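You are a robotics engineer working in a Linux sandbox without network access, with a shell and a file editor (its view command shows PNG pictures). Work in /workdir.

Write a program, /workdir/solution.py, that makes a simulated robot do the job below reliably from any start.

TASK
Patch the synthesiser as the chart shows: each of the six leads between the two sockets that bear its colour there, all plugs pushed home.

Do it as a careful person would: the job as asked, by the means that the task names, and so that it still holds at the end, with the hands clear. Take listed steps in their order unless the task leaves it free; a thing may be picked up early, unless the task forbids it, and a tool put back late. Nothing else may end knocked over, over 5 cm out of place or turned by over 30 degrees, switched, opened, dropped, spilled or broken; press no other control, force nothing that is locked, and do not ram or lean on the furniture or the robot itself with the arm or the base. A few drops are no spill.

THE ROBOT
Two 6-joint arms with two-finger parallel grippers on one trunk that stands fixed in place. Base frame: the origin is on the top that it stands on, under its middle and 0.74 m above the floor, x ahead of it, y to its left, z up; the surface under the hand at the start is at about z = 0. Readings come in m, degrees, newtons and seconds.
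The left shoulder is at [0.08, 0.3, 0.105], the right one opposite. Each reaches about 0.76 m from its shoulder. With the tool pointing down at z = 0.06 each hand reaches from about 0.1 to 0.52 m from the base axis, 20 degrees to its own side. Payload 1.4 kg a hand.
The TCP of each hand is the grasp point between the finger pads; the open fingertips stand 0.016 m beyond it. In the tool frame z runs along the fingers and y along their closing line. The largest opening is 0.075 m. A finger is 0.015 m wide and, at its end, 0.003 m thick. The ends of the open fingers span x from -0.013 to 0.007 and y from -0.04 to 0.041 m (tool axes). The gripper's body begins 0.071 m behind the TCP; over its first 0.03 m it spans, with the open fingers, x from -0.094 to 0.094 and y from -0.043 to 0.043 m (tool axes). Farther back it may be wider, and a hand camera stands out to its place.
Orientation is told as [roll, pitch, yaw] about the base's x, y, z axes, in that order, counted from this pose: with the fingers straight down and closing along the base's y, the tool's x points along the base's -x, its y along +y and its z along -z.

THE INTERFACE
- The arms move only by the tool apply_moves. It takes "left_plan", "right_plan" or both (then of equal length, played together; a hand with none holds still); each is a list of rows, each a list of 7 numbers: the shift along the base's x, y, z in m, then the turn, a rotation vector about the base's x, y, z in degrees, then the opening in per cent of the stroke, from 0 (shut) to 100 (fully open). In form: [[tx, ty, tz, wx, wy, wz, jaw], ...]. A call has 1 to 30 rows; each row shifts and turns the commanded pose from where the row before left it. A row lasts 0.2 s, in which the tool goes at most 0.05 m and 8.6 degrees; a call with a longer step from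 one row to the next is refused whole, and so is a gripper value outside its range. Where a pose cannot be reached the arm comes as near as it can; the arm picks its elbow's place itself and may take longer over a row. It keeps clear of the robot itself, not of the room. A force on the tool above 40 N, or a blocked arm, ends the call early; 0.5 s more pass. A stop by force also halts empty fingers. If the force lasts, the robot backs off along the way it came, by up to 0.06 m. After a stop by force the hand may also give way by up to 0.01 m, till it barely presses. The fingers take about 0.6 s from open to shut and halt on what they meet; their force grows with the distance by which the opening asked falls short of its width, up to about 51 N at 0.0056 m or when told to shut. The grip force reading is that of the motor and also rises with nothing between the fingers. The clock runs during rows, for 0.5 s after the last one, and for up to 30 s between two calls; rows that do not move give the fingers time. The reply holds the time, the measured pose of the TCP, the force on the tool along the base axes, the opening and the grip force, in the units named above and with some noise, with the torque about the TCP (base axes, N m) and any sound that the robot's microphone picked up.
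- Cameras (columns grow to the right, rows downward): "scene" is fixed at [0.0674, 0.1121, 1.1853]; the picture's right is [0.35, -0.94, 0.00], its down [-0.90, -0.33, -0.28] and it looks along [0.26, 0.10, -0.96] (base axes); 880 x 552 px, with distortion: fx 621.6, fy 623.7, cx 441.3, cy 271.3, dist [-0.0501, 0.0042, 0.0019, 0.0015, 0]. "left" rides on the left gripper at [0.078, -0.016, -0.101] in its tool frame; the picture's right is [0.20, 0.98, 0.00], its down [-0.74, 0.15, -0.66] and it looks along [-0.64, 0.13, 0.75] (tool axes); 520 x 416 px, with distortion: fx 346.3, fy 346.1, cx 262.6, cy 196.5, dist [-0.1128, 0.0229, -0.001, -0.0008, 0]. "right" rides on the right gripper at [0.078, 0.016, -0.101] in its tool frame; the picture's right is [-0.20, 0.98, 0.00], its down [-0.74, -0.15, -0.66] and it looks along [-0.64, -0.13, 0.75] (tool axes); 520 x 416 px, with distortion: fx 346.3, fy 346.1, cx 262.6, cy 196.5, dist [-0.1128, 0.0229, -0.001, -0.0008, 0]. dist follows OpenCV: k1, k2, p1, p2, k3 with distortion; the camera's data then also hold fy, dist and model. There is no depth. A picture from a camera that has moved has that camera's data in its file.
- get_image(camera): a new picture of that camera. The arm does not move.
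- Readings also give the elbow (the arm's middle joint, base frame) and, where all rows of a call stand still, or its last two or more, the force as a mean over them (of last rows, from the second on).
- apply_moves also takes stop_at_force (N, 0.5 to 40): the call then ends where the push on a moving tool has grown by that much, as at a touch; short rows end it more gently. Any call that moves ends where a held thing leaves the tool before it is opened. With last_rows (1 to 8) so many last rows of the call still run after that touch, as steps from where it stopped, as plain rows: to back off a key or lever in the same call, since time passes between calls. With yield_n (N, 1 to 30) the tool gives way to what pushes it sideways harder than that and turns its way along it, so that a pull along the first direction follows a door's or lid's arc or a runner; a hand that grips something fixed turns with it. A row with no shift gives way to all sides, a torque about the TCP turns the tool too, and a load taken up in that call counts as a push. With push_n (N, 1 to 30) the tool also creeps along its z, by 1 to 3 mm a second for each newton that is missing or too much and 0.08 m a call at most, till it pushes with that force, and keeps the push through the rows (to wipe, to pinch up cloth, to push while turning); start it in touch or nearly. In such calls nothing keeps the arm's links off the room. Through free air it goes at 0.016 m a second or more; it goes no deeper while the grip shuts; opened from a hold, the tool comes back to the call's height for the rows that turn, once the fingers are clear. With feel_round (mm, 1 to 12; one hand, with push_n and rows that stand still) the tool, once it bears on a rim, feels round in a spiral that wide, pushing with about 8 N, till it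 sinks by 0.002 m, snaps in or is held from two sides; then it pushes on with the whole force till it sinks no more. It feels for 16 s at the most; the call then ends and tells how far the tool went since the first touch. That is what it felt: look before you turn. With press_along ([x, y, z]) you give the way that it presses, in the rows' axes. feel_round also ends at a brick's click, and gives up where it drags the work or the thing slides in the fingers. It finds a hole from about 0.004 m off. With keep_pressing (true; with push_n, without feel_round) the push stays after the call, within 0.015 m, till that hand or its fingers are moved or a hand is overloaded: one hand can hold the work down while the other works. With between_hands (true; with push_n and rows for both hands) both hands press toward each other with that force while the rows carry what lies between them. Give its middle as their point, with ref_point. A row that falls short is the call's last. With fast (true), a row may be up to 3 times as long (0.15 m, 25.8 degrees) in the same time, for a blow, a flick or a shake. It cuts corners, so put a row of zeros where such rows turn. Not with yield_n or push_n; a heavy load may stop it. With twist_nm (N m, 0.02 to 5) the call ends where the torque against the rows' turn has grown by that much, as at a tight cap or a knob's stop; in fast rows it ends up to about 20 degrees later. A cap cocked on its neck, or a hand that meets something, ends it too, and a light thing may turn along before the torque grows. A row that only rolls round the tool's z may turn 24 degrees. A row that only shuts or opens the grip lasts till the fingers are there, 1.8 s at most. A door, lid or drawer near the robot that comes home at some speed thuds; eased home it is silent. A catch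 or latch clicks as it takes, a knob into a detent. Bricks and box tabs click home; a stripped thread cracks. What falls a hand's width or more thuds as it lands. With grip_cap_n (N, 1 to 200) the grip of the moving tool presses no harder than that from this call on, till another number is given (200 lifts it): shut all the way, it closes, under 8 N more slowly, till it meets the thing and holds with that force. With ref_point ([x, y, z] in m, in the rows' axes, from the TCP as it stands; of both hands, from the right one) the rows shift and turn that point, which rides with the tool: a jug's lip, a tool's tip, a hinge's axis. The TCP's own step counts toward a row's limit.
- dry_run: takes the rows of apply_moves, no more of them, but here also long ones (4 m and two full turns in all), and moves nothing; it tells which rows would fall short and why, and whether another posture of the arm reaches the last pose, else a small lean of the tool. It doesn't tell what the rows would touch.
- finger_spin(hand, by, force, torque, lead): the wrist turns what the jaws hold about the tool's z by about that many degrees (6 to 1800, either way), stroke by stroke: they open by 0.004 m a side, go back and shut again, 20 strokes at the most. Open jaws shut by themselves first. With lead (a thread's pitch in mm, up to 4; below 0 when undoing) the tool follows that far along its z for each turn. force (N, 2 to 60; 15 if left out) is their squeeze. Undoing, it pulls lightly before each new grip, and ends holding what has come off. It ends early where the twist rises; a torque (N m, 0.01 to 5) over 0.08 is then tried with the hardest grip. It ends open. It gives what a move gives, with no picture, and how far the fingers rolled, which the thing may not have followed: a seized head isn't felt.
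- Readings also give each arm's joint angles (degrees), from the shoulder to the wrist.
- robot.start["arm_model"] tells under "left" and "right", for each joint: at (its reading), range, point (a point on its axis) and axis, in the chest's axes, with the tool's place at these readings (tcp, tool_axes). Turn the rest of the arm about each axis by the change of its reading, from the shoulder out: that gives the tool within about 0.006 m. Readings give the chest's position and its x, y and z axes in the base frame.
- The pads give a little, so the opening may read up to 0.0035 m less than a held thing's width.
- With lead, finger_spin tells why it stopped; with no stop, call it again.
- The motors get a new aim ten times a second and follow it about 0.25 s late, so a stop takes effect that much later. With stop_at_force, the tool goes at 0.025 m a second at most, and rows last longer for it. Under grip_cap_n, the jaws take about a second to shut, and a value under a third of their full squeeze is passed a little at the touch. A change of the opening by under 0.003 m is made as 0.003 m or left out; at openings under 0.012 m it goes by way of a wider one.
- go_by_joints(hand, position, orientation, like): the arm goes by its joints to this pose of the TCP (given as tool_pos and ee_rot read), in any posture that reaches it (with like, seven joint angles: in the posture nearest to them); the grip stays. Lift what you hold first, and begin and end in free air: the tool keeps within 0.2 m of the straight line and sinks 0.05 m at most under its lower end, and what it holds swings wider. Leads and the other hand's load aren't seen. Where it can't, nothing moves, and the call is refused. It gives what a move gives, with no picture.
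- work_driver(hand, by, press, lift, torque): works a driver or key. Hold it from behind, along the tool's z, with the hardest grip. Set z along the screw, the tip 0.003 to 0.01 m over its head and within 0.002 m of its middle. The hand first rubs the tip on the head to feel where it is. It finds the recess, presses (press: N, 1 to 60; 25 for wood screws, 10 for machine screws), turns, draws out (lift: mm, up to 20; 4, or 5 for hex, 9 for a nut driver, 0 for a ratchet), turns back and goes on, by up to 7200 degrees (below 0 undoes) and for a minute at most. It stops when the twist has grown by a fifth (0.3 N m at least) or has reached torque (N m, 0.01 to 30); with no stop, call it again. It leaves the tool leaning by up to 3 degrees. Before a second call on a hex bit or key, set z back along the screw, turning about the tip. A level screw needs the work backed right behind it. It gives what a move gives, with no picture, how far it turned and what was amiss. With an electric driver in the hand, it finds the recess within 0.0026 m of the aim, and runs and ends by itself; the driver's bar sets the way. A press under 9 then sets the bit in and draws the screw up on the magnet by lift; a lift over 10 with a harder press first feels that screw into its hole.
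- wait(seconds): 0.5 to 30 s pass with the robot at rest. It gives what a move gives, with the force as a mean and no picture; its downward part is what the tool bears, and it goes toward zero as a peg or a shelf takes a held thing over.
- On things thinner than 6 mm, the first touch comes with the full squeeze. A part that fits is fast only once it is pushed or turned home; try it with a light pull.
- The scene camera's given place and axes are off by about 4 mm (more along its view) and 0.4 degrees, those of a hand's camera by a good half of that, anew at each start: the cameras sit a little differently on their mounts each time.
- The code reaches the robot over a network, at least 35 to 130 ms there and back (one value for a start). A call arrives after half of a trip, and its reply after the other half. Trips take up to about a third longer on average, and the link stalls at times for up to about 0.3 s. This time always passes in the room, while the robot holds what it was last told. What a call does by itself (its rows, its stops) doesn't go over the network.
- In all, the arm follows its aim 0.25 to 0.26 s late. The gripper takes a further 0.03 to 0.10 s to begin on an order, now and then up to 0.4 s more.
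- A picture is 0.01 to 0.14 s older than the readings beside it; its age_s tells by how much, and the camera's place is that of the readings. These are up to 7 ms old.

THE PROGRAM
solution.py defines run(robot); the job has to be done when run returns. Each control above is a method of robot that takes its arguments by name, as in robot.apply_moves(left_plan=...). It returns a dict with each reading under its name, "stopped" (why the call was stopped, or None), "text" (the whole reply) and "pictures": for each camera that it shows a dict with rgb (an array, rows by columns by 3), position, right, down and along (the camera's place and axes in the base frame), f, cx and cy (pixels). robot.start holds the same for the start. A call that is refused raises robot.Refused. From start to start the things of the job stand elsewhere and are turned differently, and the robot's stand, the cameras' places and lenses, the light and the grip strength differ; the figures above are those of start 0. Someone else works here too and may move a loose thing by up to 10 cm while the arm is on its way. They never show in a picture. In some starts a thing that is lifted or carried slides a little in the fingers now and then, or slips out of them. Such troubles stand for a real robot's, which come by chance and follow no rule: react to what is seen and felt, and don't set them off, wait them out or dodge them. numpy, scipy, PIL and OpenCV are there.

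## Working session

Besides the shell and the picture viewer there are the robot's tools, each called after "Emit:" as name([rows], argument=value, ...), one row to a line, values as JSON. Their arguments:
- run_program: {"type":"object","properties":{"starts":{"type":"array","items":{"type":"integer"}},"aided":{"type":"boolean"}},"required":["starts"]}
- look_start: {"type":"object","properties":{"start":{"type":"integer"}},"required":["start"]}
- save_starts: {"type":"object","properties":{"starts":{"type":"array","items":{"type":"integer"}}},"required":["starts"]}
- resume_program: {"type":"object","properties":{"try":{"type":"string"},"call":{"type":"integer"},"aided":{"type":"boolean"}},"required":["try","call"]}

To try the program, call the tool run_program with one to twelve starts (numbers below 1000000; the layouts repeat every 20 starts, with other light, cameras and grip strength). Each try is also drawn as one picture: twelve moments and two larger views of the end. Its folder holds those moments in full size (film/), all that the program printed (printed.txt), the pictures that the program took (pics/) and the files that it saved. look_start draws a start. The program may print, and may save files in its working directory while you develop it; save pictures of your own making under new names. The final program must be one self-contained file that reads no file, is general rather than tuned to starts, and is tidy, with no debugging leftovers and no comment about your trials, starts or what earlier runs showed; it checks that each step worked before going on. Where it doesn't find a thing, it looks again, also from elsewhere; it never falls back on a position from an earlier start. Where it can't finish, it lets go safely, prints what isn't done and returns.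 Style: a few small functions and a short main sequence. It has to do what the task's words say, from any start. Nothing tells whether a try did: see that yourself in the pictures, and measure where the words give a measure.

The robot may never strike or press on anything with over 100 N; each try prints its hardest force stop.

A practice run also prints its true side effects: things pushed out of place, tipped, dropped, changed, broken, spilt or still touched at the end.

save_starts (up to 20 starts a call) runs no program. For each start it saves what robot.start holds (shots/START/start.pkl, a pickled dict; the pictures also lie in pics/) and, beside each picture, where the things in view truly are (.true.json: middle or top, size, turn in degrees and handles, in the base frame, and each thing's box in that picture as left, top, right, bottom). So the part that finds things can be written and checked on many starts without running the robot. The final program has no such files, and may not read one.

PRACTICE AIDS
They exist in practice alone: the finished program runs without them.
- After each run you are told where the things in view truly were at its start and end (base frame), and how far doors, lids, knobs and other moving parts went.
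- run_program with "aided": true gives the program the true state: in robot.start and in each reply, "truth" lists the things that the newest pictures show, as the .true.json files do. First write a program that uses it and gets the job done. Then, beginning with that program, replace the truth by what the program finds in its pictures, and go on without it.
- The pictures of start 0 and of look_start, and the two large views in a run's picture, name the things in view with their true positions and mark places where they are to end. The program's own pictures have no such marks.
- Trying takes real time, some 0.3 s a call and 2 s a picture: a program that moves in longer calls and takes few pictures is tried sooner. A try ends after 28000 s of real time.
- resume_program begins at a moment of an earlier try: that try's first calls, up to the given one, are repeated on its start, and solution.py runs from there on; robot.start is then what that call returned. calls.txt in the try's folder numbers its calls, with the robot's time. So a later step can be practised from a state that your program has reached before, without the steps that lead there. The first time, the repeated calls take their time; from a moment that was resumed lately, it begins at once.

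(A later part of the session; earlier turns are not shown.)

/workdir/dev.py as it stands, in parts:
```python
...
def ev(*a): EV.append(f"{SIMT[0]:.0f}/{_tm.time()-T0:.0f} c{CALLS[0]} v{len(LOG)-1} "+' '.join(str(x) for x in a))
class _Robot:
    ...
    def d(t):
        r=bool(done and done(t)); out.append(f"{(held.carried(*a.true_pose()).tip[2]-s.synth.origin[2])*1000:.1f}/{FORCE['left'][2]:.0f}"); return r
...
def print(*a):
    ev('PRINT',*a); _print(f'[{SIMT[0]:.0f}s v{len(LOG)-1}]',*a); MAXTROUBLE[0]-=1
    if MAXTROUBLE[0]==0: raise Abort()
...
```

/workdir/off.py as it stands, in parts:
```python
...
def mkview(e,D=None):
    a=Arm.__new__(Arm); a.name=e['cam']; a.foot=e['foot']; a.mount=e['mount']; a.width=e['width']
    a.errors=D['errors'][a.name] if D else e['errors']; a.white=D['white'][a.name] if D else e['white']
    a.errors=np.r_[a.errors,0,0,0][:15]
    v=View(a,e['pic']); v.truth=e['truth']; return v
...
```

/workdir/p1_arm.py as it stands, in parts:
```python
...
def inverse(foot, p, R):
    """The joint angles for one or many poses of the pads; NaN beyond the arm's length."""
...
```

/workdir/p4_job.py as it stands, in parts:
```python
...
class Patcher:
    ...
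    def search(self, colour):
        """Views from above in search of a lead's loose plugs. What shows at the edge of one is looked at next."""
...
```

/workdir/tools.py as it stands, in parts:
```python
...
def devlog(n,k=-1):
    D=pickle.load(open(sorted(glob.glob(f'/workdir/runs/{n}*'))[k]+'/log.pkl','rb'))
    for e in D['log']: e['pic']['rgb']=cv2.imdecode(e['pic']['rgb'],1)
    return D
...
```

```bash
cd /workdir && sed -n 300,576p p2_see.py
```

```text
        view.place, view.axes = place, axes
        return False

    def seek(self, view):
        """Find the panel anew, as after a push to the synthesiser; False if it does not show."""
        origin, axes, margin, fits = self.origin, self.axes, 240, []
        for swing in np.arange(-30, 31, 1.5):
            self.axes = turn(Z * swing) @ axes
            image, seen = self.print_on_panel(view, margin)
            scores = cv2.matchTemplate(blur(np.where(seen, image, 1), 2), blur(self.map, 2), cv2.TM_CCOEFF_NORMED)
            _, score, _, at = cv2.minMaxLoc(scores)
            fits.append((score, self.point(np.r_[np.subtract(at, margin), 0] * MAP_PIXEL), self.axes))
        _, self.origin, self.axes = max(fits, key=lambda fit: fit[0])
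        if self.locate(view):
            return True
        self.origin, self.axes = origin, axes
        return False


def chart_tints(view, synth):
    """{socket: its tint on the chart}, for the sockets that this view shows clearly."""
    pixel, size = 0.001, (560, 320)
    across, down = -synth.axes[:, 1] * pixel, -synth.axes @ CHART_UP * pixel
    corner = synth.point(CHART_FOOT + CHART_UP * CHART_MIDDLE) - across * size[0] / 2 - down * size[1] / 2
    image = blur(view.flat(view.rgb, corner, across, down, size), 1.5) / view.arm.white
    seen = cv2.erode(view.flat(view.open, corner, across, down, size), np.ones((7, 7))) > 0.99
    tints, grey = tint(image), image.mean(2)
    strong = blur(np.minimum(abs(tints), 0.3) * seen, 2)
    dark = seen * (0.7 - blur(grey, 3) / (cv2.morphologyEx(grey, cv2.MORPH_CLOSE, np.ones((31, 31))) + 1))
    grid = np.array([socket_place(*socket) for socket in SOCKETS])
    knobs = grid[::ROWS] * Y + KNOB_X * X
    layouts = np.array(list(itertools.product(np.arange(0.9, 1.11, 0.02), np.arange(-0.06, 0.07, 0.02),
                                              range(-100, 101, 2), range(-30, 31, 2))))

    def spots(points, layouts):
        """Rows and columns of the panel's points on a chart so scaled, turned and shifted."""
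        scale, skew, right, lower = layouts.T[..., None]
        at = -(points[:, 1] + 1j * points[:, 0]) * CHART_SCALE / pixel * (scale + 1j * skew) + right + 1j * lower
        return (at.imag + size[1] / 2).astype(int), (at.real + size[0] / 2).astype(int)

    best = layouts[(strong[spots(grid, layouts)].sum(1) + dark[spots(knobs, layouts)].sum(1)).argmax()]
    at, discs = spots(grid, best), dark[spots(knobs, best)]
    if discs.min() < -0.1 or (discs > 0).sum() < 4 or discs[0] <= 0 >= discs[-1] or (strong[at] > 0.15).sum() < 7:
        return {}
    return {socket: complex(value) for socket, value, clear in zip(SOCKETS, tints[at], seen[at]) if clear}


def pair_up(tints):
    """{colour: its two sockets}, or None unless the tints tell six leads."""
    marked, leads = {socket: value for socket, value in tints.items() if abs(value) > 0.15}, {}
    for value in marked.values():
        alike = [other for other in marked if hue_gap(marked[other], value) < 9]
        if len(alike) != 2:
            return None
        leads[(marked[alike[0]] + marked[alike[1]]) / 2] = alike
    return leads if len(leads) == 6 else None


def ring(place, half, radius):
    angles = np.radians(np.arange(15, 360, 30))
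    circle = np.column_stack([np.cos(angles), np.sin(angles)])
    return np.column_stack([np.sign(circle) * half + circle * radius, np.full(len(angles), place)])


PLUG_SHAPE = [np.concatenate([ring(*r) for r in part]) for part in PLUG_PARTS]


class Plug:
    """A plug's pose: the middle of its body, and axes with z toward the pin and y across a flat."""

    def __init__(self, middle, axis, flat=None):
        flat = np.cross(Z, axis) if flat is None else flat
        self.middle, self.axes = np.asarray(middle, float), frame(axis, np.cross(flat, axis))
        self.axis = self.axes[:, 2]
        self.tip = self.middle + PIN_TIP * self.axis

    def moved(self, shift, swing=0.0, dip=0.0):
        dip -= np.degrees(np.arcsin(self.axis[2]))
        return type(self)(self.middle + shift, heading(bearing(self.axis) + swing, dip))

    def carried(self, p, R):
        """This plug, given in tool axes, with the tool at this pose."""
        return Plug(p + R @ self.middle, R @ self.axis, R @ self.axes[:, 1])

    def shifted(self, by):
        return Plug(self.middle + by, self.axis, self.axes[:, 1])

    def angle(self):
        """The angle from the fingers to this plug, given in tool axes; above 0 toward the camera."""
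        return np.degrees(np.arctan2(self.axis[0], self.axis[2]))

    def parts(self):
        return [self.middle + part @ self.axes.T for part in PLUG_SHAPE]

    def depth(self, view, pixels):
        """How many pixels deep these pixels lie inside the plug's outline."""
        depths = []
        for part in self.parts():
            hull = cv2.convexHull(view.pixels(part).astype(np.float32))[:, 0]
            edges = np.roll(hull, -1, axis=0) - hull
            inward = edges[:, ::-1] * [-1, 1] / (np.linalg.norm(edges, axis=1, keepdims=True) + 1e-9)
            depths.append((inward @ pixels.T - (inward * hull).sum(1, keepdims=True)).min(0))
        return np.max(depths, axis=0)


class Pair(Plug):
    """Two plugs that lie side by side, too close for a finger to pass between them."""

    def parts(self):
        return [part + self.axes[:, 1] * aside for part in super().parts() for aside in (-PAIR_HALF, PAIR_HALF)]


class Patch:
    """The pixels of one view round a plug, to hold its outline against. Where fingers are, they weigh `hidden`."""

    def __init__(self, view, colour, colours, middle, size=0.036, hidden=0.0):
        self.view, self.scale = view, view.scale(middle)
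        centre, radius = view.pixels(middle), size * self.scale
        stride = 1 + int(radius / 60)
        low = np.clip(centre - radius, 0, view.size).astype(int)
        high = np.clip(centre + radius, 0, view.size).astype(int)
        rows, columns = np.mgrid[low[1]:high[1]:stride, low[0]:high[0]:stride].reshape(2, -1)
        mine = view.colour(colour)[rows, columns]
        others = cv2.dilate(sum(view.colour(other) for other in colours if other != colour), np.ones((3, 3)))
        weights = np.where(mine > 0.5, 1, (np.maximum(view.open, hidden) * (others < 0.5))[rows, columns])
        use = weights > 0
        self.pixels = np.column_stack([columns, rows])[use].astype(float)
        self.mine, self.weights = mine[use], weights[use]
        self.full_area = 0.28 * (radius / stride) ** 2

    def misfit(self, plug, softness=1.5):
        return (ramp(plug.depth(self.view, self.pixels) / softness) - self.mine) * self.weights / self.full_area ** 0.5

    def cost(self, plug, softness=1.5):
        return np.square(self.misfit(plug, softness)).sum()

    def match(self, plug):
        """1 where the colour fills the outline and ends there, 0 or less where it doesn't."""
        depth = plug.depth(self.view, self.pixels)
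        inside, border = (depth > 0.5) & (self.weights == 1), (depth < -1) & (depth > -1 - 0.003 * self.scale)
        if inside.sum() < 0.15 * self.full_area or not border.any():
            return 0.0
        return self.mine[inside].mean() - self.mine[border].mean()


def fit_plug(patches, plug_at, count, beliefs=lambda plug: []):
    """The plug, out of those that `plug_at` gives for `count` numbers near 0, that fits best."""
    def misfit(x, softness):
        plug = plug_at(x)
        return np.concatenate([x * 0.005, beliefs(plug)] + [patch.misfit(plug, softness) for patch in patches])

    x = np.zeros(count)
    for softness in (4, 1.5):
        x = least_squares(lambda y: misfit(y - 10, softness), x + 10, diff_step=0.01, max_nfev=10, ftol=1e-4).x - 10
    return plug_at(x)


def fit_loose_plug(views, colour, synth, guess):
    """A lying plug's pose from one or more views, and how well the worst of them bears it out."""
    patches = [Patch(view, colour, synth.colours, guess.middle) for view in views]

    def rests(plug):
        above = min(plug.tip[2] - 0.002, *np.concatenate(plug.parts())[:, 2]) - synth.ground(plug.middle)
        return [above * (3 if len(views) > 1 else 50),
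                plug.axis[2] * (1 if plug.axis[2] > 0 else 0.02 if len(views) > 1 else 0.2)]

    starts = [type(guess)(guess.middle, heading(bearing(guess.axis), dip)) for dip in (3, 30)[:len(views)]]
    fits = [fit_plug(patches, lambda x: start.moved(x[:3] * 0.002, 5 * x[3], 5 * x[4]), 5, rests) for start in starts]
    plug = min(fits, key=lambda fit: sum(patch.cost(fit) for patch in patches))
    return plug, min(patch.match(plug) for patch in patches)


def refit(view, colour, synth, guess, pivot, sure, stiffness):
    """A plug's pose put right by a close view.

    One view tells no distance, so the plug is shifted least along the line of sight and along `sure`.
    `stiffness` is how hard it is to turn about `pivot`, and how hard the other way."""
    patch = Patch(view, colour, synth.colours, guess.middle, 0.034, hidden=0.4)
    sight = unit(guess.middle - view.place)
    shifts = frame(sight + sure * np.sign(sure @ sight), view.axes[:, 0])[:, :2] * 0.002
    sideways = unit(np.cross(pivot, guess.axis))

    def varied(x):
        R = turn(5 * (pivot * x[2] + sideways * x[3]))
        return Plug(guess.middle + shifts @ x[:2], R @ guess.axis, R @ guess.axes[:, 1])

    def beliefs(plug):
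        """It has not turned much, and fingers hide its back rather than its front."""
        turned = np.array([sideways, pivot]) @ (plug.axis - guess.axis)
        return np.r_[turned * stiffness, 6 * ((plug.middle - guess.middle) @ guess.axis + 0.03)]

    def rough(x):
        plug = varied(x)
        return np.square(np.r_[patch.misfit(plug, 4), beliefs(plug), x * 0.02]).sum()

    start = min(map(np.array, itertools.product(range(-8, 9, 2), range(-8, 9, 2), range(-9, 10, 3), [0])), key=rough)
    plug = fit_plug([patch], lambda x: varied(start + x), 4, beliefs)
    return plug, patch.match(plug)


def thick_spots(view, colour, synth):
    """Points on the ground where this colour shows as broad as a plug or two, but for the sockets and the chart."""
    mask = (view.colour(colour) > 0.5).astype(np.uint8)
    thickness = blur(cv2.distanceTransform(mask, cv2.DIST_L2, cv2.DIST_MASK_PRECISE), 1.5)
    standing = [view.pixels(synth.socket(s) + Z * h) for s, c in synth.plugged.items() if c == colour
                for h in (0.005, 0.015, 0.025)]
    for row, column in sorted(peaks(thickness, 1.2, 7), key=lambda at: -thickness[tuple(at)])[:25]:
        pixel = np.array([column, row], float)
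        for level in (PANEL_Z, BOARD_Z, 0):
            spot = view.at_height(pixel, level + PLUG_HALF)
            if synth.ground(spot) >= level:
                break
        size, (x, y, _) = view.scale(spot) * PLUG_HALF, synth.local(spot)
        possible = distance(spot, view.place) < 0.65 and y < LEFT_BOUND and (x < CHART_FOOT[0] or abs(y) > 0.32)
        broad = 0.45 < thickness[row, column] / size < 2.6
        if possible and broad and all(distance(pixel, at) > 1.3 * size for at in standing):
            yield spot


def loose_plugs(view, colour, synth):
    """The plugs of this colour, single or as a pair, that lie in full sight and are in no socket."""
    found, ways = [], [heading(angle) for angle in range(0, 360, 20)]
    for spot in thick_spots(view, colour, synth):
        if any(plug.depth(view, view.pixels(spot[None]))[0] > -2 for plug in found):
            continue
        patch = Patch(view, colour, synth.colours, spot)
        guesses = [Plug(spot, way) for way in ways]
        guesses += [Pair(spot + np.cross(Z, way) * aside, way) for way in ways for aside in (-PAIR_HALF, 0, PAIR_HALF)]
        guesses.sort(key=patch.cost)
        if patch.match(guesses[0]) < 0.3:
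            continue
        turned = next(guess for guess in guesses if guess.axis @ guesses[0].axis < -0.7)
        plug, match = min((fit_loose_plug([view], colour, synth, guess) for guess in (guesses[0], turned)),
                          key=lambda fit: patch.cost(fit[0]))
        if (match > 0.6 and view.shows(plug.middle + np.outer((-0.015, 0, 0.015), plug.axis)).all()
                and all(distance(plug.middle, other.middle) > 0.009 for other in found)):
            found.append(plug)
    return found


def in_fingers(grip, width=0.0):
    """The plug in tool axes when it is gripped so; a wide opening means that the pads are on its edges."""
    angle, place = grip
    axis = turn(Y * angle) @ Z
    return Plug(-axis * place, axis, turn(axis * 45 * (width > 0.013)) @ Y)


def held_plug(view, colour, synth, guess, on_panel=False):
    """The plug in the fingers, in tool axes, by its front edge; `guess` if that is hidden.

    The view tells the plug's distance only where its pin is known to stand `on_panel`."""
    p, R = view.tool()
    start = guess.carried(p, R)
    across = frame(start.middle - view.place, view.axes[:, 0])[:, :2]
    patch = Patch(view, colour, synth.colours, p - 0.014 * across[:, 1], 0.014, hidden=1)

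    def plug_at(x):
        shift = across @ x * 0.002
        if on_panel:
            tip, eye = synth.local(start.tip + shift)[2], synth.local(view.place)[2]
            shift += (start.tip + shift - view.place) * tip / (eye - tip)
        return start.shifted(shift)

    first = min(np.outer(range(-5, 6), (0, 1)), key=lambda x: patch.cost(plug_at(x), 4))
    plug = fit_plug([patch], lambda x: plug_at(first + x), 2)
    sharpness = min(patch.cost(plug.shifted(across[:, 1] * way)) for way in (-0.002, 0.002)) - patch.cost(plug)
    return guess.shifted((plug.middle - start.middle) @ R) if sharpness > 0.115 and patch.match(plug) > 0.4 else guess


def gap_under(view, synth, socket):
    """How far this socket's plug stands off the panel; infinite if the view does not show it there."""
    foot, up = synth.socket(socket), synth.axes[:, 2]
    patch = Patch(view, synth.plugged[socket], synth.colours, foot + up * BODY_HALF, 0.03)
    plugs = [(Plug(foot + up * (BODY_HALF + gap), -up, heading(roll)), gap)
             for gap in np.arange(-0.001, 0.012, 0.0005) for roll in (0, 30, 60)]
    plug, gap = min(plugs, key=lambda fit: patch.cost(fit[0]))
    return gap if patch.match(plug) > 0.5 else np.inf
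```

```bash
cd /workdir && python3 sum.py 055_start216 | cut -c1-330; cat g.sh; grep -n "v15[0-3] \|v14[0-9] " runs/055_start216/ev.txt | cut -c1-260 | head -70
```

```text
## 055_start216
c31 red: v16[437 -293 6] h-173 d5 Ra114 M269.....0.1|(2.4,-0.9)...-8.3 push3 s-0.4 g1.0 => (00) 212/616
c90 red: v33[407 362 17] h111 d11 La80 M202...-3.9|(-2.8,1.2)....2.3|(2.8,-1.2)...-1.1|(-1.3,0.8)....-8.3 push2 s-0.6 g1.0 => (10) 372/984
c177 yellow: v59[254 385 14] h-179 d-4 La90 M329 rw03 v64lH(8,3,2)t3m.86...-2.6|(-2.5,0.9)....3.1|(5.6,-1.4)....-1.9|(-3.1,0.8)..-5.4 push2 s-0.4 g2.0 => (01) 535/1511
c264 yellow: v85[365 380 17] h131 d-2 lw154 La90 M196 lw156....-3.1|(-1.8,1.0)....2.9|(4.2,-2.4)..-1.0|(-2.2,1.5)....-8.7 push4 s-0.1 g1.5 => (30) 687/1876
c352 blue: v113[549 -404 6] h-163 d-1 Ra114 M392...-2.0|(-1.2,1.8)....-1.3|(-1.7,2.3)...-3.2|(-4.1,4.5)....7.3|(7.1,-6.1)....-0.5|(3.3,1.0)....-0.4|(-1.0,-1.2)....-0.6|(-0.4,3.1)..-0.3|(1.7,-3.1) 
    !! c467 v152 the pin did not go into the socket.
    LAY left a16 at [238 9 32]c472 blue: v155[208 5 23] h-9 d23 lw152 La-65 M202 v160lH(0,7,3)t3m.77 lw152bbbbb-0.7|bbb-0.8|bbbbb-1.0|bbbbb-0.2|b....2.5|(3.9,-2.2)bbbb-0.4|bbbbb-4.2 push10 s-0.1 ginf => (40) 1099/3372
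c609 blue: v198[350 -156 21] h-150 d9 v198lL(-4,10,1)t34m.69 v199lL(2,-5,-2)t26m.77 La-55l12 M133....-5.0 push3 s0.0 g1.5 => (11) 1240/3723
c673 green: v212[252 310 16] h-178 d3 La90 M284.....-7.7 push3 s-0.6 g0.5 => (22) 1367/4096
c734 green: v226[368 296 26] h116 d30 La70 M135 v230lH(8,-1,-2)t0m.93.....-3.3 push11 s-0.1 g1.5 => (41) 1492/4486
c802 orange: v240[258 -116 18] h-179 d-3 La100 M228 v244lH(8,-0,-4)t2m.85 SEEK False [367.6 89.4 61] SEEK False [367.6 89.4 61] SEEK False [367.6 89.4 61] 
    !! c852 v251 the panel is not where it was.
    LAY left a22 at [239 9 30]c856 orange: v254[240 7 15] h23 d5 La80 M214 rw026 v258lH(9,1,-2)t4m.83 lw124.???3.4|b???5.6|b????-0.3|b????5.7|b????4.8|b??5.6|b???
#!/bin/bash
awk -v a=$2 -v b=$3 '{c=substr($2,2)+0} c>=a&&c<=b' runs/$1/ev.txt | grep -v "loose_plugs\|fit_loose" | cut -d' ' -f2- | sed 's/  */ /g' | cut -c1-${4:-200}
218:833/2377 c438 v140 held_plug T3/z90 blue [0.8 0.8 2.7] tip(4, 0)[-4.3  0.9  3.7] sw-15
219:835/2385 c440 v141 held_plug T2/z98 blue [0.8 0.7 2.8] tip(4, 0)[-1.  -2.4 12.4] sw-15
220:837/2394 c442 v142 held_plug T2/z86 blue [0.8 0.8 2.7] tip(4, 0)[-3.3 -0.8 -0.1] sw-15
221:839/2403 c444 v143 held_plug T2/z88 blue [0.7 0.8 2.7] tip(4, 0)[-2.9 -1.1  1.8] sw-15
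222:843/2417 c446 v143 rock 14 3.7: -0.4/7 False
223:843/2420 c447 v144 held_plug T1/z86 blue [0.7 0.8 2.8] tip(4, 0)[-1.  -1.2  0. ] sw-15 PANEL
224:847/2437 c450 v145 held_plug T3/z90 blue [0.7 0.8 2.8] tip(4, 0)[-6.2  2.9  3.8] sw-14
225:849/2446 c452 v146 held_plug T2/z96 blue [0.8 0.8 2.9] tip(4, 0)[-2.4  1.4 10. ] sw-14
226:850/2454 c454 v147 held_plug T2/z89 blue [0.7 0.8 2.8] tip(4, 0)[-2.3  4.5  2.7] sw-15
227:852/2462 c456 v148 held_plug T2/z89 blue [0.7 0.9 2.8] tip(4, 0)[-2.1  4.4  2.8] sw-15
228:856/2476 c458 v148 rock 14 4.5: -0.6/8 False
229:856/2479 c459 v149 held_plug T1/z86 blue [0.7 0.8 2.8] tip(4, 0)[-0.4  3.1  0. ] sw-15 PANEL
230:860/2497 c462 v150 held_plug T2/z97 blue [0.8 0.8 2.9] tip(4, 0)[-1.8  1.2 10.4] sw-14
231:862/2505 c464 v151 held_plug T2/z90 blue [0.8 0.9 2.8] tip(4, 0)[ 0.9 -2.4  4.4] sw-15
232:865/2517 c465 v151 rock 14 4.5: -0.3/7 False
233:865/2520 c466 v152 held_plug T1/z86 blue [0.8 0.8 2.6] tip(4, 0)[ 1.7 -3.1 -0. ] sw-15 PANEL
234:867/2529 c467 v152 PRINT Lead between sockets (4, 0) and (1, 1): the pin did not go into the socket.
235:884/2599 c472 v152 lay left a16 at [238.   9.  32.]
236:884/2599 c472 v152 ----- start blue
237:889/2611 c474 v153 loose_plugs blue [208.   5.  17.] h-11 d13; [ 323. -209.   17.] h-51 d-6
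238:889/2614 c474 v153 loose_plugs orange [ 256. -151.   15.] h178 d-1
```

```bash
cd /workdir && tail -n 60 runs/055_start216/ev.txt | cut -c1-260
```

```text
1568/4655 c833 v245 refit lH d[-0.6  1.2  0.5] t3 m0.93 [250. -51. 226.] h-73 d41 q[-60 -22  28  27   8 -70]
1572/4671 c836 v245 grip left w0.0111
1593/4752 c844 v247 seek False [367.6  89.4  61. ]
1600/4770 c848 v249 seek False [367.6  89.4  61. ]
1607/4798 c852 v251 seek False [367.6  89.4  61. ]
1607/4798 c852 v251 PRINT Lead between sockets (5, 0) and (4, 2): the panel is not where it was.
1624/4864 c856 v251 lay left a22 at [239.   9.  30.]
1624/4864 c856 v251 ----- start orange
1628/4871 c858 v252 loose_plugs orange [241.   9.  14.] h26 d-1
1637/4881 c860 v253 loose_plugs orange [242.   9.  14.] h26 d0
1637/4882 c860 v253 fit_loose_plug [241.   9.  14.] h23 d6 m0.72
1637/4882 c860 v253 fit_loose_plug [241.   9.  14.] h23 d7 m0.72
1637/4882 c860 v253 measure ok [241.   9.  14.] h23 d7
1646/4893 c863 v254 refit lL d[-0.6 -1.4 -1.6] t3 m0.89 [240.   7.  15.] h23 d5 q[-67 -13  49  25   2  86]
1650/4900 c865 v255 refit lL d[ 0.   2.9 -1.1] t4 m0.92 [238.   9.  15.] h26 d8 q[-68  17  14  59   4  88]
1656/4913 c868 v255 grip left w0.0111
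1657/4920 c869 v255 take left a80 l0 w0.0111
1657/4922 c869 v255 best_meetings span214 [250. -50. 220.] h163 d8 [250. -50. 220.] h-73 d41
1672/4961 c873 v256 refit rH d[2.2 1.1 3.4] t6 m0.89 [245. -47. 219.] h158 d5 q[ 41 -27  15  61  15  61]
1676/4967 c875 v257 refit rH d[0.1 1.  0.2] t1 m0.94 [245. -46. 218.] h158 d4 q[ 78 -32  27  51 -42  89]
1680/4974 c878 v257 grip right w0.0026
1694/5010 c884 v258 refit lH d[ 8.9  0.6 -2.5] t4 m0.83 [248. -54. 227.] h-74 d37 q[-59 -29  35  19   3 -41]
1698/5020 c886 v259 refit lH d[-0.2  0.8  0.4] t3 m0.86 [247. -55. 227.] h-73 d40 q[-61 -23  30  25  10 -72]
1708/5051 c889 v259 grip left w0.0124
1726/5112 c895 v260 held_plug orange [ 2.1 -1.1  1. ] tip(5, 0)[-6.  -2.8 20.1] sw16
1728/5122 c897 v261 held_plug orange [ 2.1 -1.1  1. ] tip(5, 0)[-2.   1.1  9.7] sw15 NOLOC BLIND
1730/5131 c899 v262 held_plug orange [ 2.1 -1.1  1. ] tip(5, 0)[-0.5  0.7  7.8] sw15 NOLOC BLIND
1731/5136 c901 v263 held_plug orange [ 2.1 -1.1  1. ] tip(5, 0)[-0.9  0.8  6.1] sw15 NOLOC BLIND
1734/5146 c902 v263 rock 14 5.5: 3.4/5 False
1734/5147 c903 v264 held_plug orange [ 2.1 -1.1  1. ] tip(5, 0)[-2.   0.7  3.9] sw16 NOLOC PANEL BLIND
1738/5166 c906 v265 held_plug orange [ 2.1 -1.1  1. ] tip(5, 0)[-0.5  0.9  8.5] sw15 NOLOC BLIND
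1739/5174 c908 v266 held_plug orange [ 2.1 -1.1  1. ] tip(5, 0)[0.2 0.3 7.4] sw15 NOLOC BLIND
1740/5182 c910 v267 held_plug orange [ 2.1 -1.1  1. ] tip(5, 0)[-0.  -0.2  6.9] sw15 NOLOC BLIND
1743/5192 c911 v267 rock 14 6.3: 5.6/8 False
1743/5193 c912 v268 held_plug orange [ 2.1 -1.1  1. ] tip(5, 0)[-0.3 -0.5  5.9] sw15 NOLOC PANEL BLIND
1746/5211 c915 v269 held_plug orange [ 2.1 -1.1  1. ] tip(5, 0)[-2.2  3.1  7.1] sw15 NOLOC BLIND
1748/5218 c917 v270 held_plug orange [ 2.1 -1.1  1. ] tip(5, 0)[-2.3  0.7  7.4] sw15 NOLOC BLIND
1750/5226 c919 v271 held_plug orange [ 2.1 -1.1  1. ] tip(5, 0)[-0.7  1.6  7.1] sw15 NOLOC BLIND
1751/5235 c921 v272 held_plug orange [ 2.1 -1.1  1. ] tip(5, 0)[-1.7 -0.3  6.2] sw15 NOLOC BLIND
1754/5248 c923 v272 rock 14 5.4: -0.3/4 False
1754/5249 c924 v273 held_plug orange [ 2.1 -1.1  1. ] tip(5, 0)[-4.9  1.2 -0.8] sw15 PANEL BLIND
1758/5264 c927 v274 held_plug orange [ 2.1 -1.1  1. ] tip(5, 0)[-1.  -0.2 10.9] sw15 NOLOC BLIND
1759/5270 c929 v275 held_plug orange [ 2.1 -1.1  1. ] tip(5, 0)[ 0.6 -1.2  6.8] sw15 NOLOC BLIND
1760/5276 c931 v276 held_plug orange [ 2.1 -1.1  1. ] tip(5, 0)[ 0.8 -1.2  7.1] sw15 NOLOC BLIND
1762/5283 c933 v277 held_plug orange [ 2.1 -1.1  1. ] tip(5, 0)[ 0.9 -0.9  6.6] sw15 NOLOC BLIND
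1764/5293 c934 v277 rock 14 6.1: 5.7/7 False
1764/5295 c935 v278 held_plug orange [ 2.1 -1.1  1. ] tip(5, 0)[ 1.  -0.9  6. ] sw15 NOLOC PANEL BLIND
1768/5309 c938 v279 held_plug orange [ 2.1 -1.1  1. ] tip(5, 0)[-1.   0.5  7. ] sw15 NOLOC BLIND
1769/5314 c940 v280 held_plug orange [ 2.1 -1.1  1. ] tip(5, 0)[-0.6  1.3  6.4] sw15 NOLOC BLIND
1771/5320 c942 v281 held_plug orange [ 2.1 -1.1  1. ] tip(5, 0)[-0.4  1.3  6.2] sw15 NOLOC BLIND
1772/5326 c944 v282 held_plug orange [ 2.1 -1.1  1. ] tip(5, 0)[-0.2  1.5  6. ] sw15 NOLOC BLIND
1774/5333 c945 v282 rock 14 5.8: 4.8/7 False
1774/5334 c946 v283 held_plug orange [ 2.1 -1.1  1. ] tip(5, 0)[-0.3  1.4  5.3] sw15 NOLOC PANEL BLIND
1778/5352 c949 v284 held_plug orange [ 2.1 -1.1  1. ] tip(5, 0)[-1.2 -0.8  8. ] sw15 NOLOC BLIND
1780/5359 c951 v285 held_plug orange [ 2.1 -1.1  1. ] tip(5, 0)[-1.1 -1.5  6.9] sw15 NOLOC BLIND
1782/5368 c952 v285 rock 14 6.5: 5.6/8 False
1782/5369 c953 v286 held_plug orange [ 2.1 -1.1  1. ] tip(5, 0)[-0.8 -0.7  5.8] sw15 NOLOC PANEL BLIND
1786/5384 c956 v287 held_plug orange [ 2.1 -1.1  1. ] tip(5, 0)[-3.9  1.6  7. ] sw15 NOLOC BLIND
1787/5391 c958 v288 held_plug orange [ 2.1 -1.1  1. ] tip(5, 0)[-2.9  0.6  6.3] sw15 NOLOC BLIND
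1789/5397 c960 v289 held_plug orange [ 2.1 -1.1  1. ] tip(5, 0)[-1.7  0.7  4.8] sw15 NOLOC BLIND
```

```bash
cd /workdir && cat v.py; ./g.sh 055_start216 385 470 220
```

```text
import sys
from off import *
# v.py run idx,idx,a-b cols scale [crop x0,y0,x1,y1]
D=T.devlog(*[int(a) if i else a for i,a in enumerate(sys.argv[1].split(":"))]); idx=[]
for w in sys.argv[2].split(','):
    a=w.split('-'); idx+=range(int(a[0]),int(a[-1])+1)
ims=[]; f=float(sys.argv[4])
for i in idx:
    e=D['log'][i]; v=mkview(e); ps=[]
    if 'held' in e:
        v.place,v.axes=e['pose']; ps=[Plug(e['held'][0],e['held'][1][:,2],e['held'][1][:,1]).carried(*v.tool())]
    im=draw(v,ps if f>1 else [],f=f)
    if len(sys.argv)>5:
        c=[int(int(x)*f) for x in sys.argv[5].split(',')]; im=im[c[1]:c[3],c[0]:c[2]]
    ims.append(T.label(im,i))
T.save('s',T.grid(ims,int(sys.argv[3])))
c385 v117 held_plug T2/z108 blue [1.9 0.3 0.5] tip(4, 0)[-1.6 2.1 24. ] sw-15
c387 v118 held_plug T2/z90 blue [1.9 0.5 0.5] tip(4, 0)[-2.7 2.3 5.8] sw-15
c389 v119 held_plug T2/z90 blue [1.9 0.5 0.5] tip(4, 0)[-1. 1. 5.9] sw-15
c390 v119 rock 14 6.7: -2.0/4 False
c391 v120 held_plug T1/z82 blue [ 3.3 0.2 -2.2] tip(4, 0)[-1.2 1.8 -0. ] sw-15 PANEL
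c394 v121 held_plug T2/z92 blue [ 3.4 0.2 -2.2] tip(4, 0)[-2.3 1.4 9.9] sw-15
c396 v122 held_plug T2/z89 blue [ 3.4 0.2 -2.2] tip(4, 0)[-1.5 0.7 7.2] sw-15
c398 v123 held_plug T2/z86 blue [ 3.4 0.2 -2.2] tip(4, 0)[-1. 0.4 3.8] sw-15
c400 v124 held_plug T2/z85 blue [ 3.4 0.2 -2.2] tip(4, 0)[-0.9 0.3 3.4] sw-15
c401 v124 rock 14 3.8: -1.3/3 False
c402 v125 held_plug T2/z81 blue [ 4. 0.1 -3.2] tip(4, 0)[-1.7 2.3 0. ] sw-15 PANEL
c405 v126 held_plug T2/z88 blue [ 4. 0. -3.2] tip(4, 0)[-2.7 3.1 7.7] sw-15
c407 v127 held_plug T2/z86 blue [ 3.9 0. -3.2] tip(4, 0)[-2.2 2.6 4.9] sw-15
c409 v128 held_plug T2/z86 blue [ 4. 0.1 -3.2] tip(4, 0)[-1.7 2.2 4.9] sw-15
c410 v128 rock 14 5.1: -3.2/9 False
c411 v129 held_plug T1/z78 blue [ 6.1 -0.5 -7.1] tip(4, 0)[-4.1 4.5 0. ] sw-15 PANEL
c414 v130 held_plug T2/z86 blue [ 6.1 -0.5 -7.1] tip(4, 0)[-1.7 2.5 8.1] sw-15
c416 v131 held_plug T2/z86 blue [ 6. -0.5 -7.1] tip(4, 0)[ 1.5 -0.5 8.1] sw-15
c418 v132 held_plug T2/z86 blue [ 6. -0.5 -7.1] tip(4, 0)[ 1.5 -0.5 8. ] sw-15
c420 v133 held_plug T1/z86 blue [ 6. -0.5 -7.1] tip(4, 0)[ 1.5 -0.5 7.8] sw-15
c422 v133 rock 14 7.3: 7.3/8 False
c423 v134 held_plug T1/z86 blue [0.8 0.8 2.6] tip(4, 0)[ 7.1 -6.1 -0. ] sw-15 PANEL
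c426 v135 held_plug T3/z89 blue [0.8 0.8 2.6] tip(4, 0)[-4.3 -0.4 2.6] sw-14
c428 v136 held_plug T2/z97 blue [0.9 0.7 2.7] tip(4, 0)[ 2.8 -0.4 10.8] sw-15
c430 v137 held_plug T2/z86 blue [0.8 0.8 2.6] tip(4, 0)[1.1 3.1 0. ] sw-15
c432 v138 held_plug T2/z88 blue [0.8 0.8 2.6] tip(4, 0)[1.4 2.9 2. ] sw-15
c434 v138 rock 14 5.8: -0.5/6 False
c435 v139 held_plug T1/z86 blue [0.7 0.9 2.7] tip(4, 0)[3.3 1. 0. ] sw-15 PANEL
c438 v140 held_plug T3/z90 blue [0.8 0.8 2.7] tip(4, 0)[-4.3 0.9 3.7] sw-15
c440 v141 held_plug T2/z98 blue [0.8 0.7 2.8] tip(4, 0)[-1. -2.4 12.4] sw-15
c442 v142 held_plug T2/z86 blue [0.8 0.8 2.7] tip(4, 0)[-3.3 -0.8 -0.1] sw-15
c444 v143 held_plug T2/z88 blue [0.7 0.8 2.7] tip(4, 0)[-2.9 -1.1 1.8] sw-15
c446 v143 rock 14 3.7: -0.4/7 False
c447 v144 held_plug T1/z86 blue [0.7 0.8 2.8] tip(4, 0)[-1. -1.2 0. ] sw-15 PANEL
c450 v145 held_plug T3/z90 blue [0.7 0.8 2.8] tip(4, 0)[-6.2 2.9 3.8] sw-14
c452 v146 held_plug T2/z96 blue [0.8 0.8 2.9] tip(4, 0)[-2.4 1.4 10. ] sw-14
c454 v147 held_plug T2/z89 blue [0.7 0.8 2.8] tip(4, 0)[-2.3 4.5 2.7] sw-15
c456 v148 held_plug T2/z89 blue [0.7 0.9 2.8] tip(4, 0)[-2.1 4.4 2.8] sw-15
c458 v148 rock 14 4.5: -0.6/8 False
c459 v149 held_plug T1/z86 blue [0.7 0.8 2.8] tip(4, 0)[-0.4 3.1 0. ] sw-15 PANEL
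c462 v150 held_plug T2/z97 blue [0.8 0.8 2.9] tip(4, 0)[-1.8 1.2 10.4] sw-14
c464 v151 held_plug T2/z90 blue [0.8 0.9 2.8] tip(4, 0)[ 0.9 -2.4 4.4] sw-15
c465 v151 rock 14 4.5: -0.3/7 False
c466 v152 held_plug T1/z86 blue [0.8 0.8 2.6] tip(4, 0)[ 1.7 -3.1 -0. ] sw-15 PANEL
c467 v152 PRINT Lead between sockets (4, 0) and (1, 1): the pin did not go into the socket.
```

```bash
cd /workdir && python3 v.py 055_start216 246-251,260-262 3 1 2>&1 | tail -3
```

```text
(no output)
```

View /workdir/tmp/s.png

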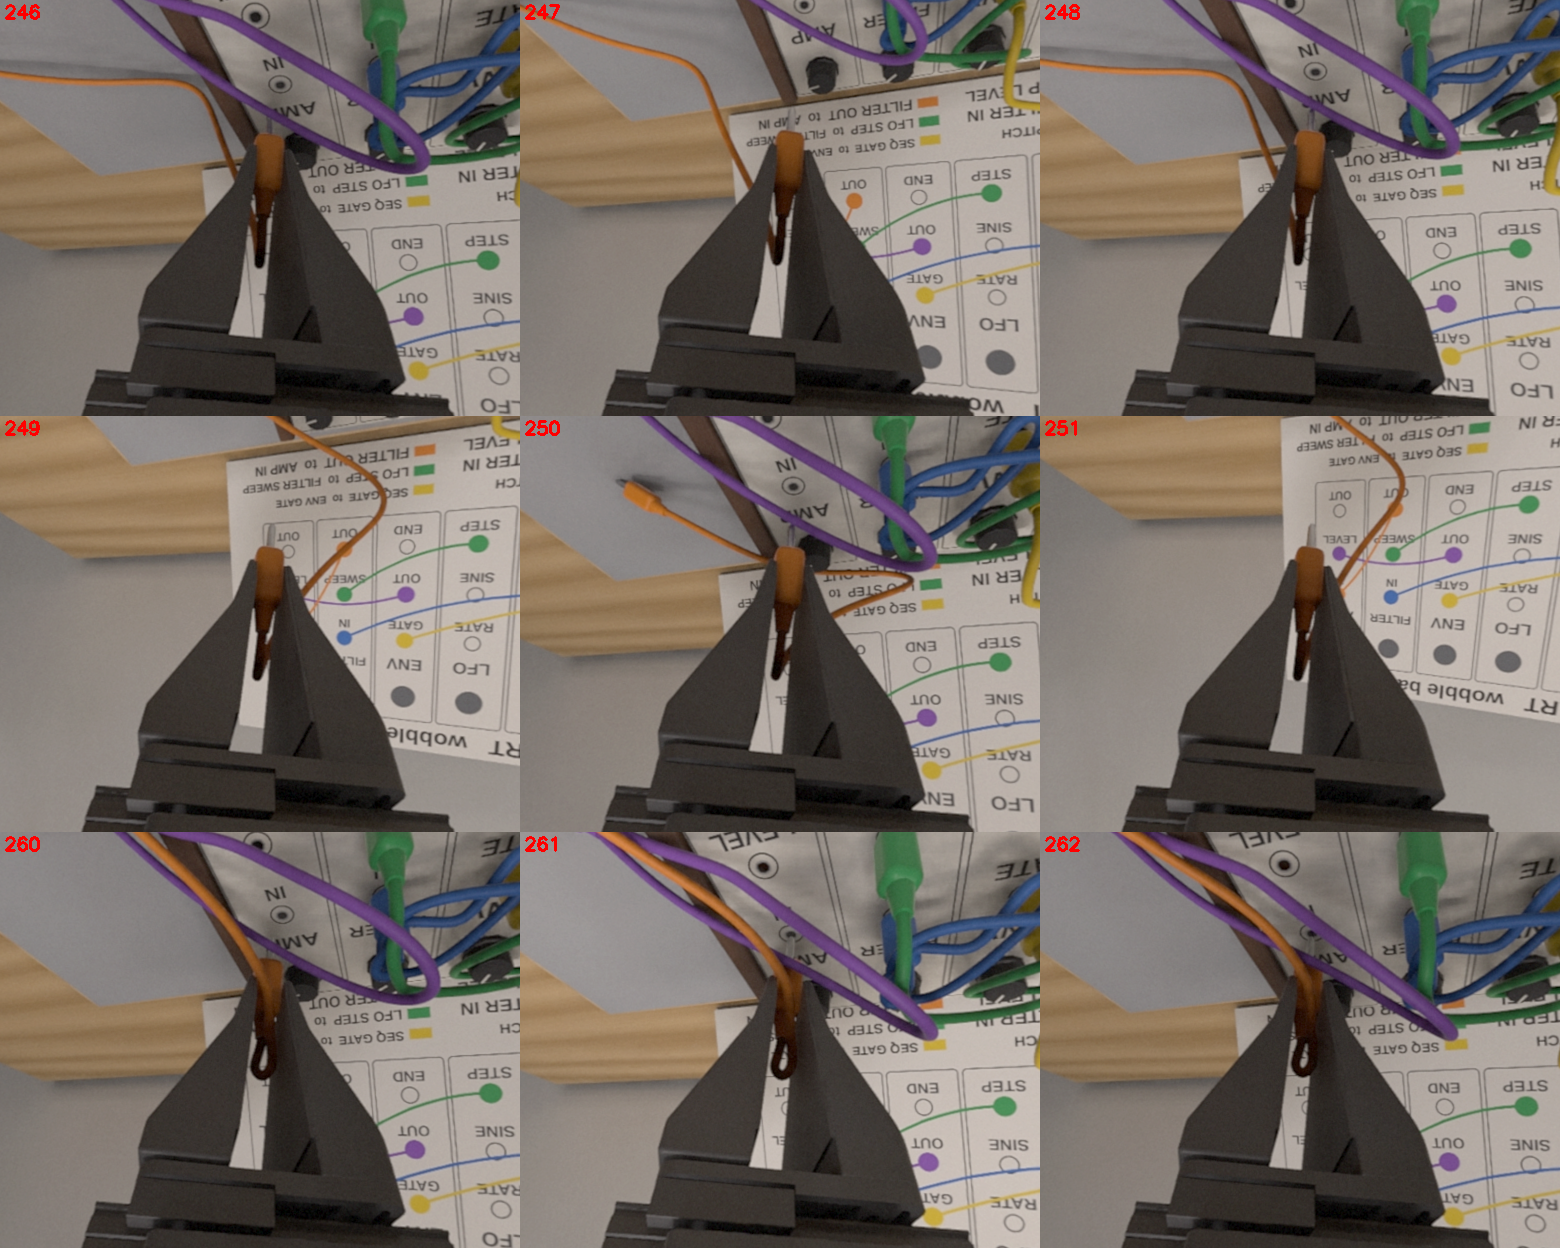

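```bash
cd /workdir && cat off.py | head -40; cat > e60.py <<'E'
from off import *
import sys
D=T.devlog(sys.argv[1])
for i in range(int(sys.argv[2]),int(sys.argv[3])+1):
    e=D['log'][i]; v=mkview(e)
    print(i,e['call'],inverse(v.arm.foot,*v.read).round(1),(v.read[0]*1000).round(1),e['force'])
E
python3 e60.py 055_start216 117 152
```

```text
import time,sys
exec(open('/workdir/p1_arm.py').read()); exec(open('/workdir/p2_see.py').read())
import tools as T
np.set_printoptions(precision=4,suppress=True,linewidth=200)
def mkview(e,D=None):
    a=Arm.__new__(Arm); a.name=e['cam']; a.foot=e['foot']; a.mount=e['mount']; a.width=e['width']
    a.errors=D['errors'][a.name] if D else e['errors']; a.white=D['white'][a.name] if D else e['white']
    a.errors=np.r_[a.errors,0,0,0][:15]
    v=View(a,e['pic']); v.truth=e['truth']; return v
def mksynth(D):
    s=Synth(D['origin']); s.axes=D['axes']; s.map=D['map']; s.colours=list(D.get('colours',[])); return s
def cname(c):
    h=np.angle(c,deg=True)%360
    return min({'red':28,'orange':54,'yellow':79,'green':170,'blue':245,'purple':305}.items(),key=lambda kv:abs(kv[1]-h))[0]
def draw(view,plugs,im=None,f=1):
    im=np.clip(255*(np.clip(view.rgb,0,255)/255)**0.7,0,255).astype(np.uint8) if im is None else im
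    if f!=1: im=T.small(im,f)
    for p in plugs:
        for part in p.parts():
            h=cv2.convexHull((((view.pixels(part)+0.5)*f-0.5)*16).astype(np.int32)); cv2.polylines(im,[h],True,(255,255,255),1,cv2.LINE_AA,4)
        cv2.circle(im,tuple(((view.pixels(p.tip)+0.5)*f-0.5).astype(int).tolist()),2,(255,0,255),-1)
    return im
COL={n:complex(m*np.exp(1j*np.radians(h))) for n,h,m in (('red',32,.47),('orange',56,.43),('yellow',80,.39),('green',165,.32),('blue',-108,.38),('purple',-62,.27))}
117 385 [-38.1  35.6 -32.9  73.4  -5.7  14.7] [402.7  23.  112.3] [2.9, -3.7, 0.8]
118 387 [-38.2  34.3 -26.7  68.3  -5.9  14.6] [401.1  22.4  94.4] [2.6, -1.8, 1.0]
119 389 [-38.2  34.1 -26.3  67.5  -5.8  14.6] [402.7  21.1  94.5] [11.9, -7.7, 3.6]
120 391 [-38.2  32.9 -22.3  63.7  -5.8  14.6] [403.4  20.7  85.7] [2.0, -1.8, 4.0]
121 394 [-38.4  35.  -28.1  68.9  -5.7  14.5] [402.7  19.8  95.9] [-0.9, 0.5, 1.3]
122 396 [-38.3  35.1 -27.6  68.2  -5.7  14.5] [403.7  19.5  93.4] [-2.5, 1.7, -1.1]
123 398 [-38.3  35.1 -26.8  67.3  -5.7  14.5] [404.3  19.2  89.8] [0.0, 0.1, 0.0]
124 400 [-38.4  35.1 -26.7  67.2  -5.7  14.5] [404.2  18.9  89.4] [0.5, -0.6, 1.7]
125 402 [-38.2  34.5 -24.7  65.6  -5.7  14.5] [404.2  20.4  84.6] [-3.0, 2.2, 3.3]
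126 405 [-38.1  35.2 -27.7  68.5  -5.8  14.5] [404.2  21.4  92.8] [9.3, -7.2, 4.3]
127 407 [-38.2  35.2 -27.2  68.   -5.7  14.5] [403.3  20.5  90.5] [3.9, -3.3, 2.1]
128 409 [-38.2  35.2 -27.2  67.9  -5.8  14.5] [404.   20.3  90.3] [-2.8, 1.6, -0.5]
129 411 [-38.2  34.  -23.2  64.4  -5.8  14.5] [403.6  20.2  81.8] [5.2, -5.0, 9.2]
130 414 [-38.3  36.3 -28.9  68.6  -5.8  14.4] [406.   17.6  90.1] [-3.1, 2.5, -1.8]
131 416 [-38.4  37.2 -30.3  68.8  -5.7  14.3] [408.9  14.4  90.1] [-3.8, 3.2, -1.1]
132 418 [-38.5  37.1 -30.1  68.7  -5.7  14.3] [408.7  14.   89.8] [1.9, -0.8, 3.6]
133 420 [-38.5  36.2 -28.5  67.4  -5.7  14.2] [408.4  14.4  89.6] [3.6, -1.2, 6.6]
134 423 [-38.7  35.  -26.3  65.5  -5.1  13.9] [408.   14.   88.9] [1.8, -0.4, 8.4]
135 426 [-38.4  34.7 -27.   68.8  -5.9  14.3] [399.2  21.5  93. ] [3.0, -3.1, 1.7]
136 428 [-37.8  34.9 -29.1  69.5  -6.   14.9] [406.1  22.3 101.1] [0.7, -1.6, -0.2]
137 430 [-37.6  34.8 -26.4  67.9  -6.   15. ] [404.4  25.   90.3] [6.1, -5.0, 3.3]
138 432 [-37.8  34.8 -26.9  68.2  -6.   14.9] [403.9  24.   92.2] [-0.7, 0.8, -0.6]
139 435 [-37.9  33.2 -23.6  64.9  -6.   14.9] [404.8  22.1  89.3] [2.5, 0.1, 6.3]
140 438 [-38.5  34.4 -26.9  68.8  -6.   14.4] [398.1  21.2  94.3] [3.7, -2.2, 0.6]
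141 440 [-38.6  34.7 -28.8  69.6  -5.7  14.2] [401.   18.4 101.5] [-9.7, 9.9, -4.7]
142 442 [-38.6  34.3 -25.7  67.4  -5.8  14.2] [398.7  19.8  90.5] [9.5, -5.6, 3.5]
143 444 [-38.3  34.4 -26.2  67.7  -5.9  14.3] [400.5  21.1  91.6] [-7.1, 5.3, -4.7]
144 447 [-38.2  32.9 -23.1  64.8  -5.9  14.4] [401.8  21.3  89.4] [1.7, -1.3, 7.3]
145 450 [-38.3  33.5 -25.4  68.3  -5.8  14.1] [396.9  24.8  94.4] [3.2, -2.0, 1.7]
146 452 [-38.   33.7 -27.   68.8  -5.8  14.2] [401.3  23.9 100.2] [-3.6, 2.0, -1.1]
147 454 [-37.7  33.6 -25.2  67.6  -5.9  14.4] [401.1  26.8  92.8] [1.9, -2.7, 2.9]
148 456 [-37.8  33.7 -25.3  67.7  -5.8  14.4] [400.9  26.2  93. ] [-2.8, 1.4, -1.3]
149 459 [-38.   32.2 -22.1  64.4  -5.8  14.3] [401.   24.   89.4] [1.8, -3.0, 7.6]
150 462 [-38.3  34.3 -28.1  69.6  -5.8  14.2] [400.4  22.1 100.9] [0.6, -0.2, 1.1]
151 464 [-38.4  35.6 -28.6  69.1  -5.7  14.3] [403.7  19.2  93.8] [-6.3, 4.8, -1.7]
152 466 [-38.5  34.3 -25.4  66.   -5.8  14.2] [403.5  17.9  89.3] [3.2, -2.9, 6.9]
```

```bash
cd /workdir && cat > e61.py <<'E'
import glob,re,collections
rows=[]
for f in sorted(glob.glob('runs/05[025]_*/ev.txt')):
    L=open(f).read().split('\n')
    for i,l in enumerate(L):
        m=re.search(r'rock 14 (-?[\d.]+): (-?[\d.]+)/(-?\d+) (True|False)',l)
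        if not m: continue
        nxt=[x for x in L[i+1:i+3] if 'held_plug' in x or ' rock ' in x][:1]
        if not nxt: continue
        n=nxt[0]
        if 'PANEL' in n:
            t=re.search(r'T\d+/z(\d+)',n); tip=re.search(r'tip\(\d, \d\)\[(.*?)\]',n).group(1)
            rows.append((f[5:18],l.split()[2],float(m.group(2)),int(t.group(1)) if t else None,tip))
print(len(rows))
print(collections.Counter(r[3] for r in rows))
for r in rows:
    if r[3] and r[3]<=84: print(r)
E
python3 e61.py; grep -c "rock 14" runs/05[025]_*/ev.txt | awk -F: '{s+=$2} END{print s}'; grep -c "=====" runs/05[025]_*/ev.txt | awk -F: '{s+=$2} END{print s}'
```

```text
205
Counter({86: 153, None: 32, 81: 10, 82: 5, 85: 2, 78: 2, 83: 1})
('050_start2/ev', 'v130', -2.7, 81, '-3.6  0.9 -0. ')
('050_start7/ev', 'v64', -3.1, 81, '-3.2  3.2 -0. ')
('050_start9/ev', 'v42', -3.1, 82, '-3.4 -1.   0. ')
('052_start11/e', 'v24', -3.1, 81, '-2.8 -0.2  0. ')
('052_start13/e', 'v42', -2.2, 82, '-3.1 -0.7 -0. ')
('052_start19/e', 'v24', -4.2, 81, '-3.4  0.6  0. ')
('052_start4/ev', 'v44', -3.4, 81, '-3.1  0.9 -0. ')
('055_start207/', 'v25', -4.0, 81, '-3.2  1.   0. ')
('055_start207/', 'v95', -3.0, 81, '-2.1  2.8  0. ')
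('055_start214/', 'v176', -3.5, 78, '-5.2  2.   0. ')
('055_start216/', 'v41', -3.9, 82, '-2.8  1.2 -0. ')
('055_start216/', 'v68', -2.6, 81, '-2.5  0.9  0. ')
('055_start216/', 'v94', -3.1, 82, '-1.8  1.  -0. ')
('055_start216/', 'v119', -2.0, 82, '-1.2  1.8 -0. ')
('055_start216/', 'v124', -1.3, 81, '-1.7  2.3  0. ')
('055_start216/', 'v128', -3.2, 78, '-4.1  4.5  0. ')
('055_start219/', 'v74', -3.6, 81, '-2.7  1.6 -0. ')
('055_start219/', 'v113', -4.3, 83, '-1.9  0.6  0. ')
546
329
```

```bash
cd /workdir && grep -n "v104 PRINT" runs/055_start213/ev.txt | cut -c1-100; grep -n "v135 PRINT" runs/055_start219/ev.txt | cut -c1-100; python3 sum.py 055_start213 | cut -c1-330 | sed -n 4,8p;  python3 sum.py 055_start219 | cut -c1-330 | sed -n 5,9p
```

```text
162:702/1892 c361 v104 PRINT Lead between sockets (0, 1) and (3, 0): the pin did not go into the soc
226:892/2327 c458 v135 PRINT Lead between sockets (4, 0) and (1, 1): the pin did not go into the soc
c156 yellow: v49[210 623 21] h-180 d-4 La90 M405...-3.7 push3 s-0.7 g2.5 push20! g2.0 => (01) 508/1295
c239 yellow: v62[304 661 20] h83 d-8 La-75 M198 v65rH(10,2,6)t17m.87.....3.6|(15.1,11.3)...-0.9|(0.6,0.0)...-0.4|(-0.9,0.3)..-0.2|(1.7,0.0)....-0.0|(-1.6,1.5)....-0.7|(1.3,-1.6)....-0.3|(-2.0,0.0)...-0.3|(2.9,-0.5) 
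    !! c361 v104 the pin did not go into the socket.
    LAY left a16 at [278 583 32]c366 yellow: v107[284 575 29] h-126 d41 lw152 La45 M198 lw152.....-4.6 push4 s-0.5 g3.0 lw14 push20! g1.5 => (30) 874/2442
c452 blue: v122[428 -195 2] h172 d2 Ra114 M194.....-7.7 push1 s-1.7 g1.5 => (40) 981/2709
c223 yellow: v65[300 503 8] h121 d3 La80 M187....-3.6|(-2.7,1.6)..2.9|(5.3,-2.0)..-1.0|(-0.8,0.2)..-7.6 push4 s-0.2 g1.5 => (30) 623/1530
c303 blue: v88[530 -309 4] h-175 d-5 Ra114 M344.....-4.6 push5 s0.0 g1.5 => (40) 730/1784
c357 blue: v100[344 -125 19] h-127 d9 Ra114 M122 v102lH(7,-1,-7)t1m.97 lw154...-2.6|(-3.3,0.6)...-1.5|(3.5,-0.9)..-4.3|(-1.9,0.6)....1.7|(5.6,-1.7)..-1.7|(-0.1,2.0)....-1.5|(5.1,-3.8)..-1.2|(-2.9,1.4)....-1.7|(5.4,-0.8) 
    !! c458 v135 the pin did not go into the socket.
    LAY left a16 at [205 131 32]c463 blue: v138[207 112 21] h79 d5 La90 M122 v142lH(10,-1,-3)t0m.96....-1.6|(-1.1,0.9)...-8.5 push5 s-0.1 g1.0 => (11) 1043/2790
```

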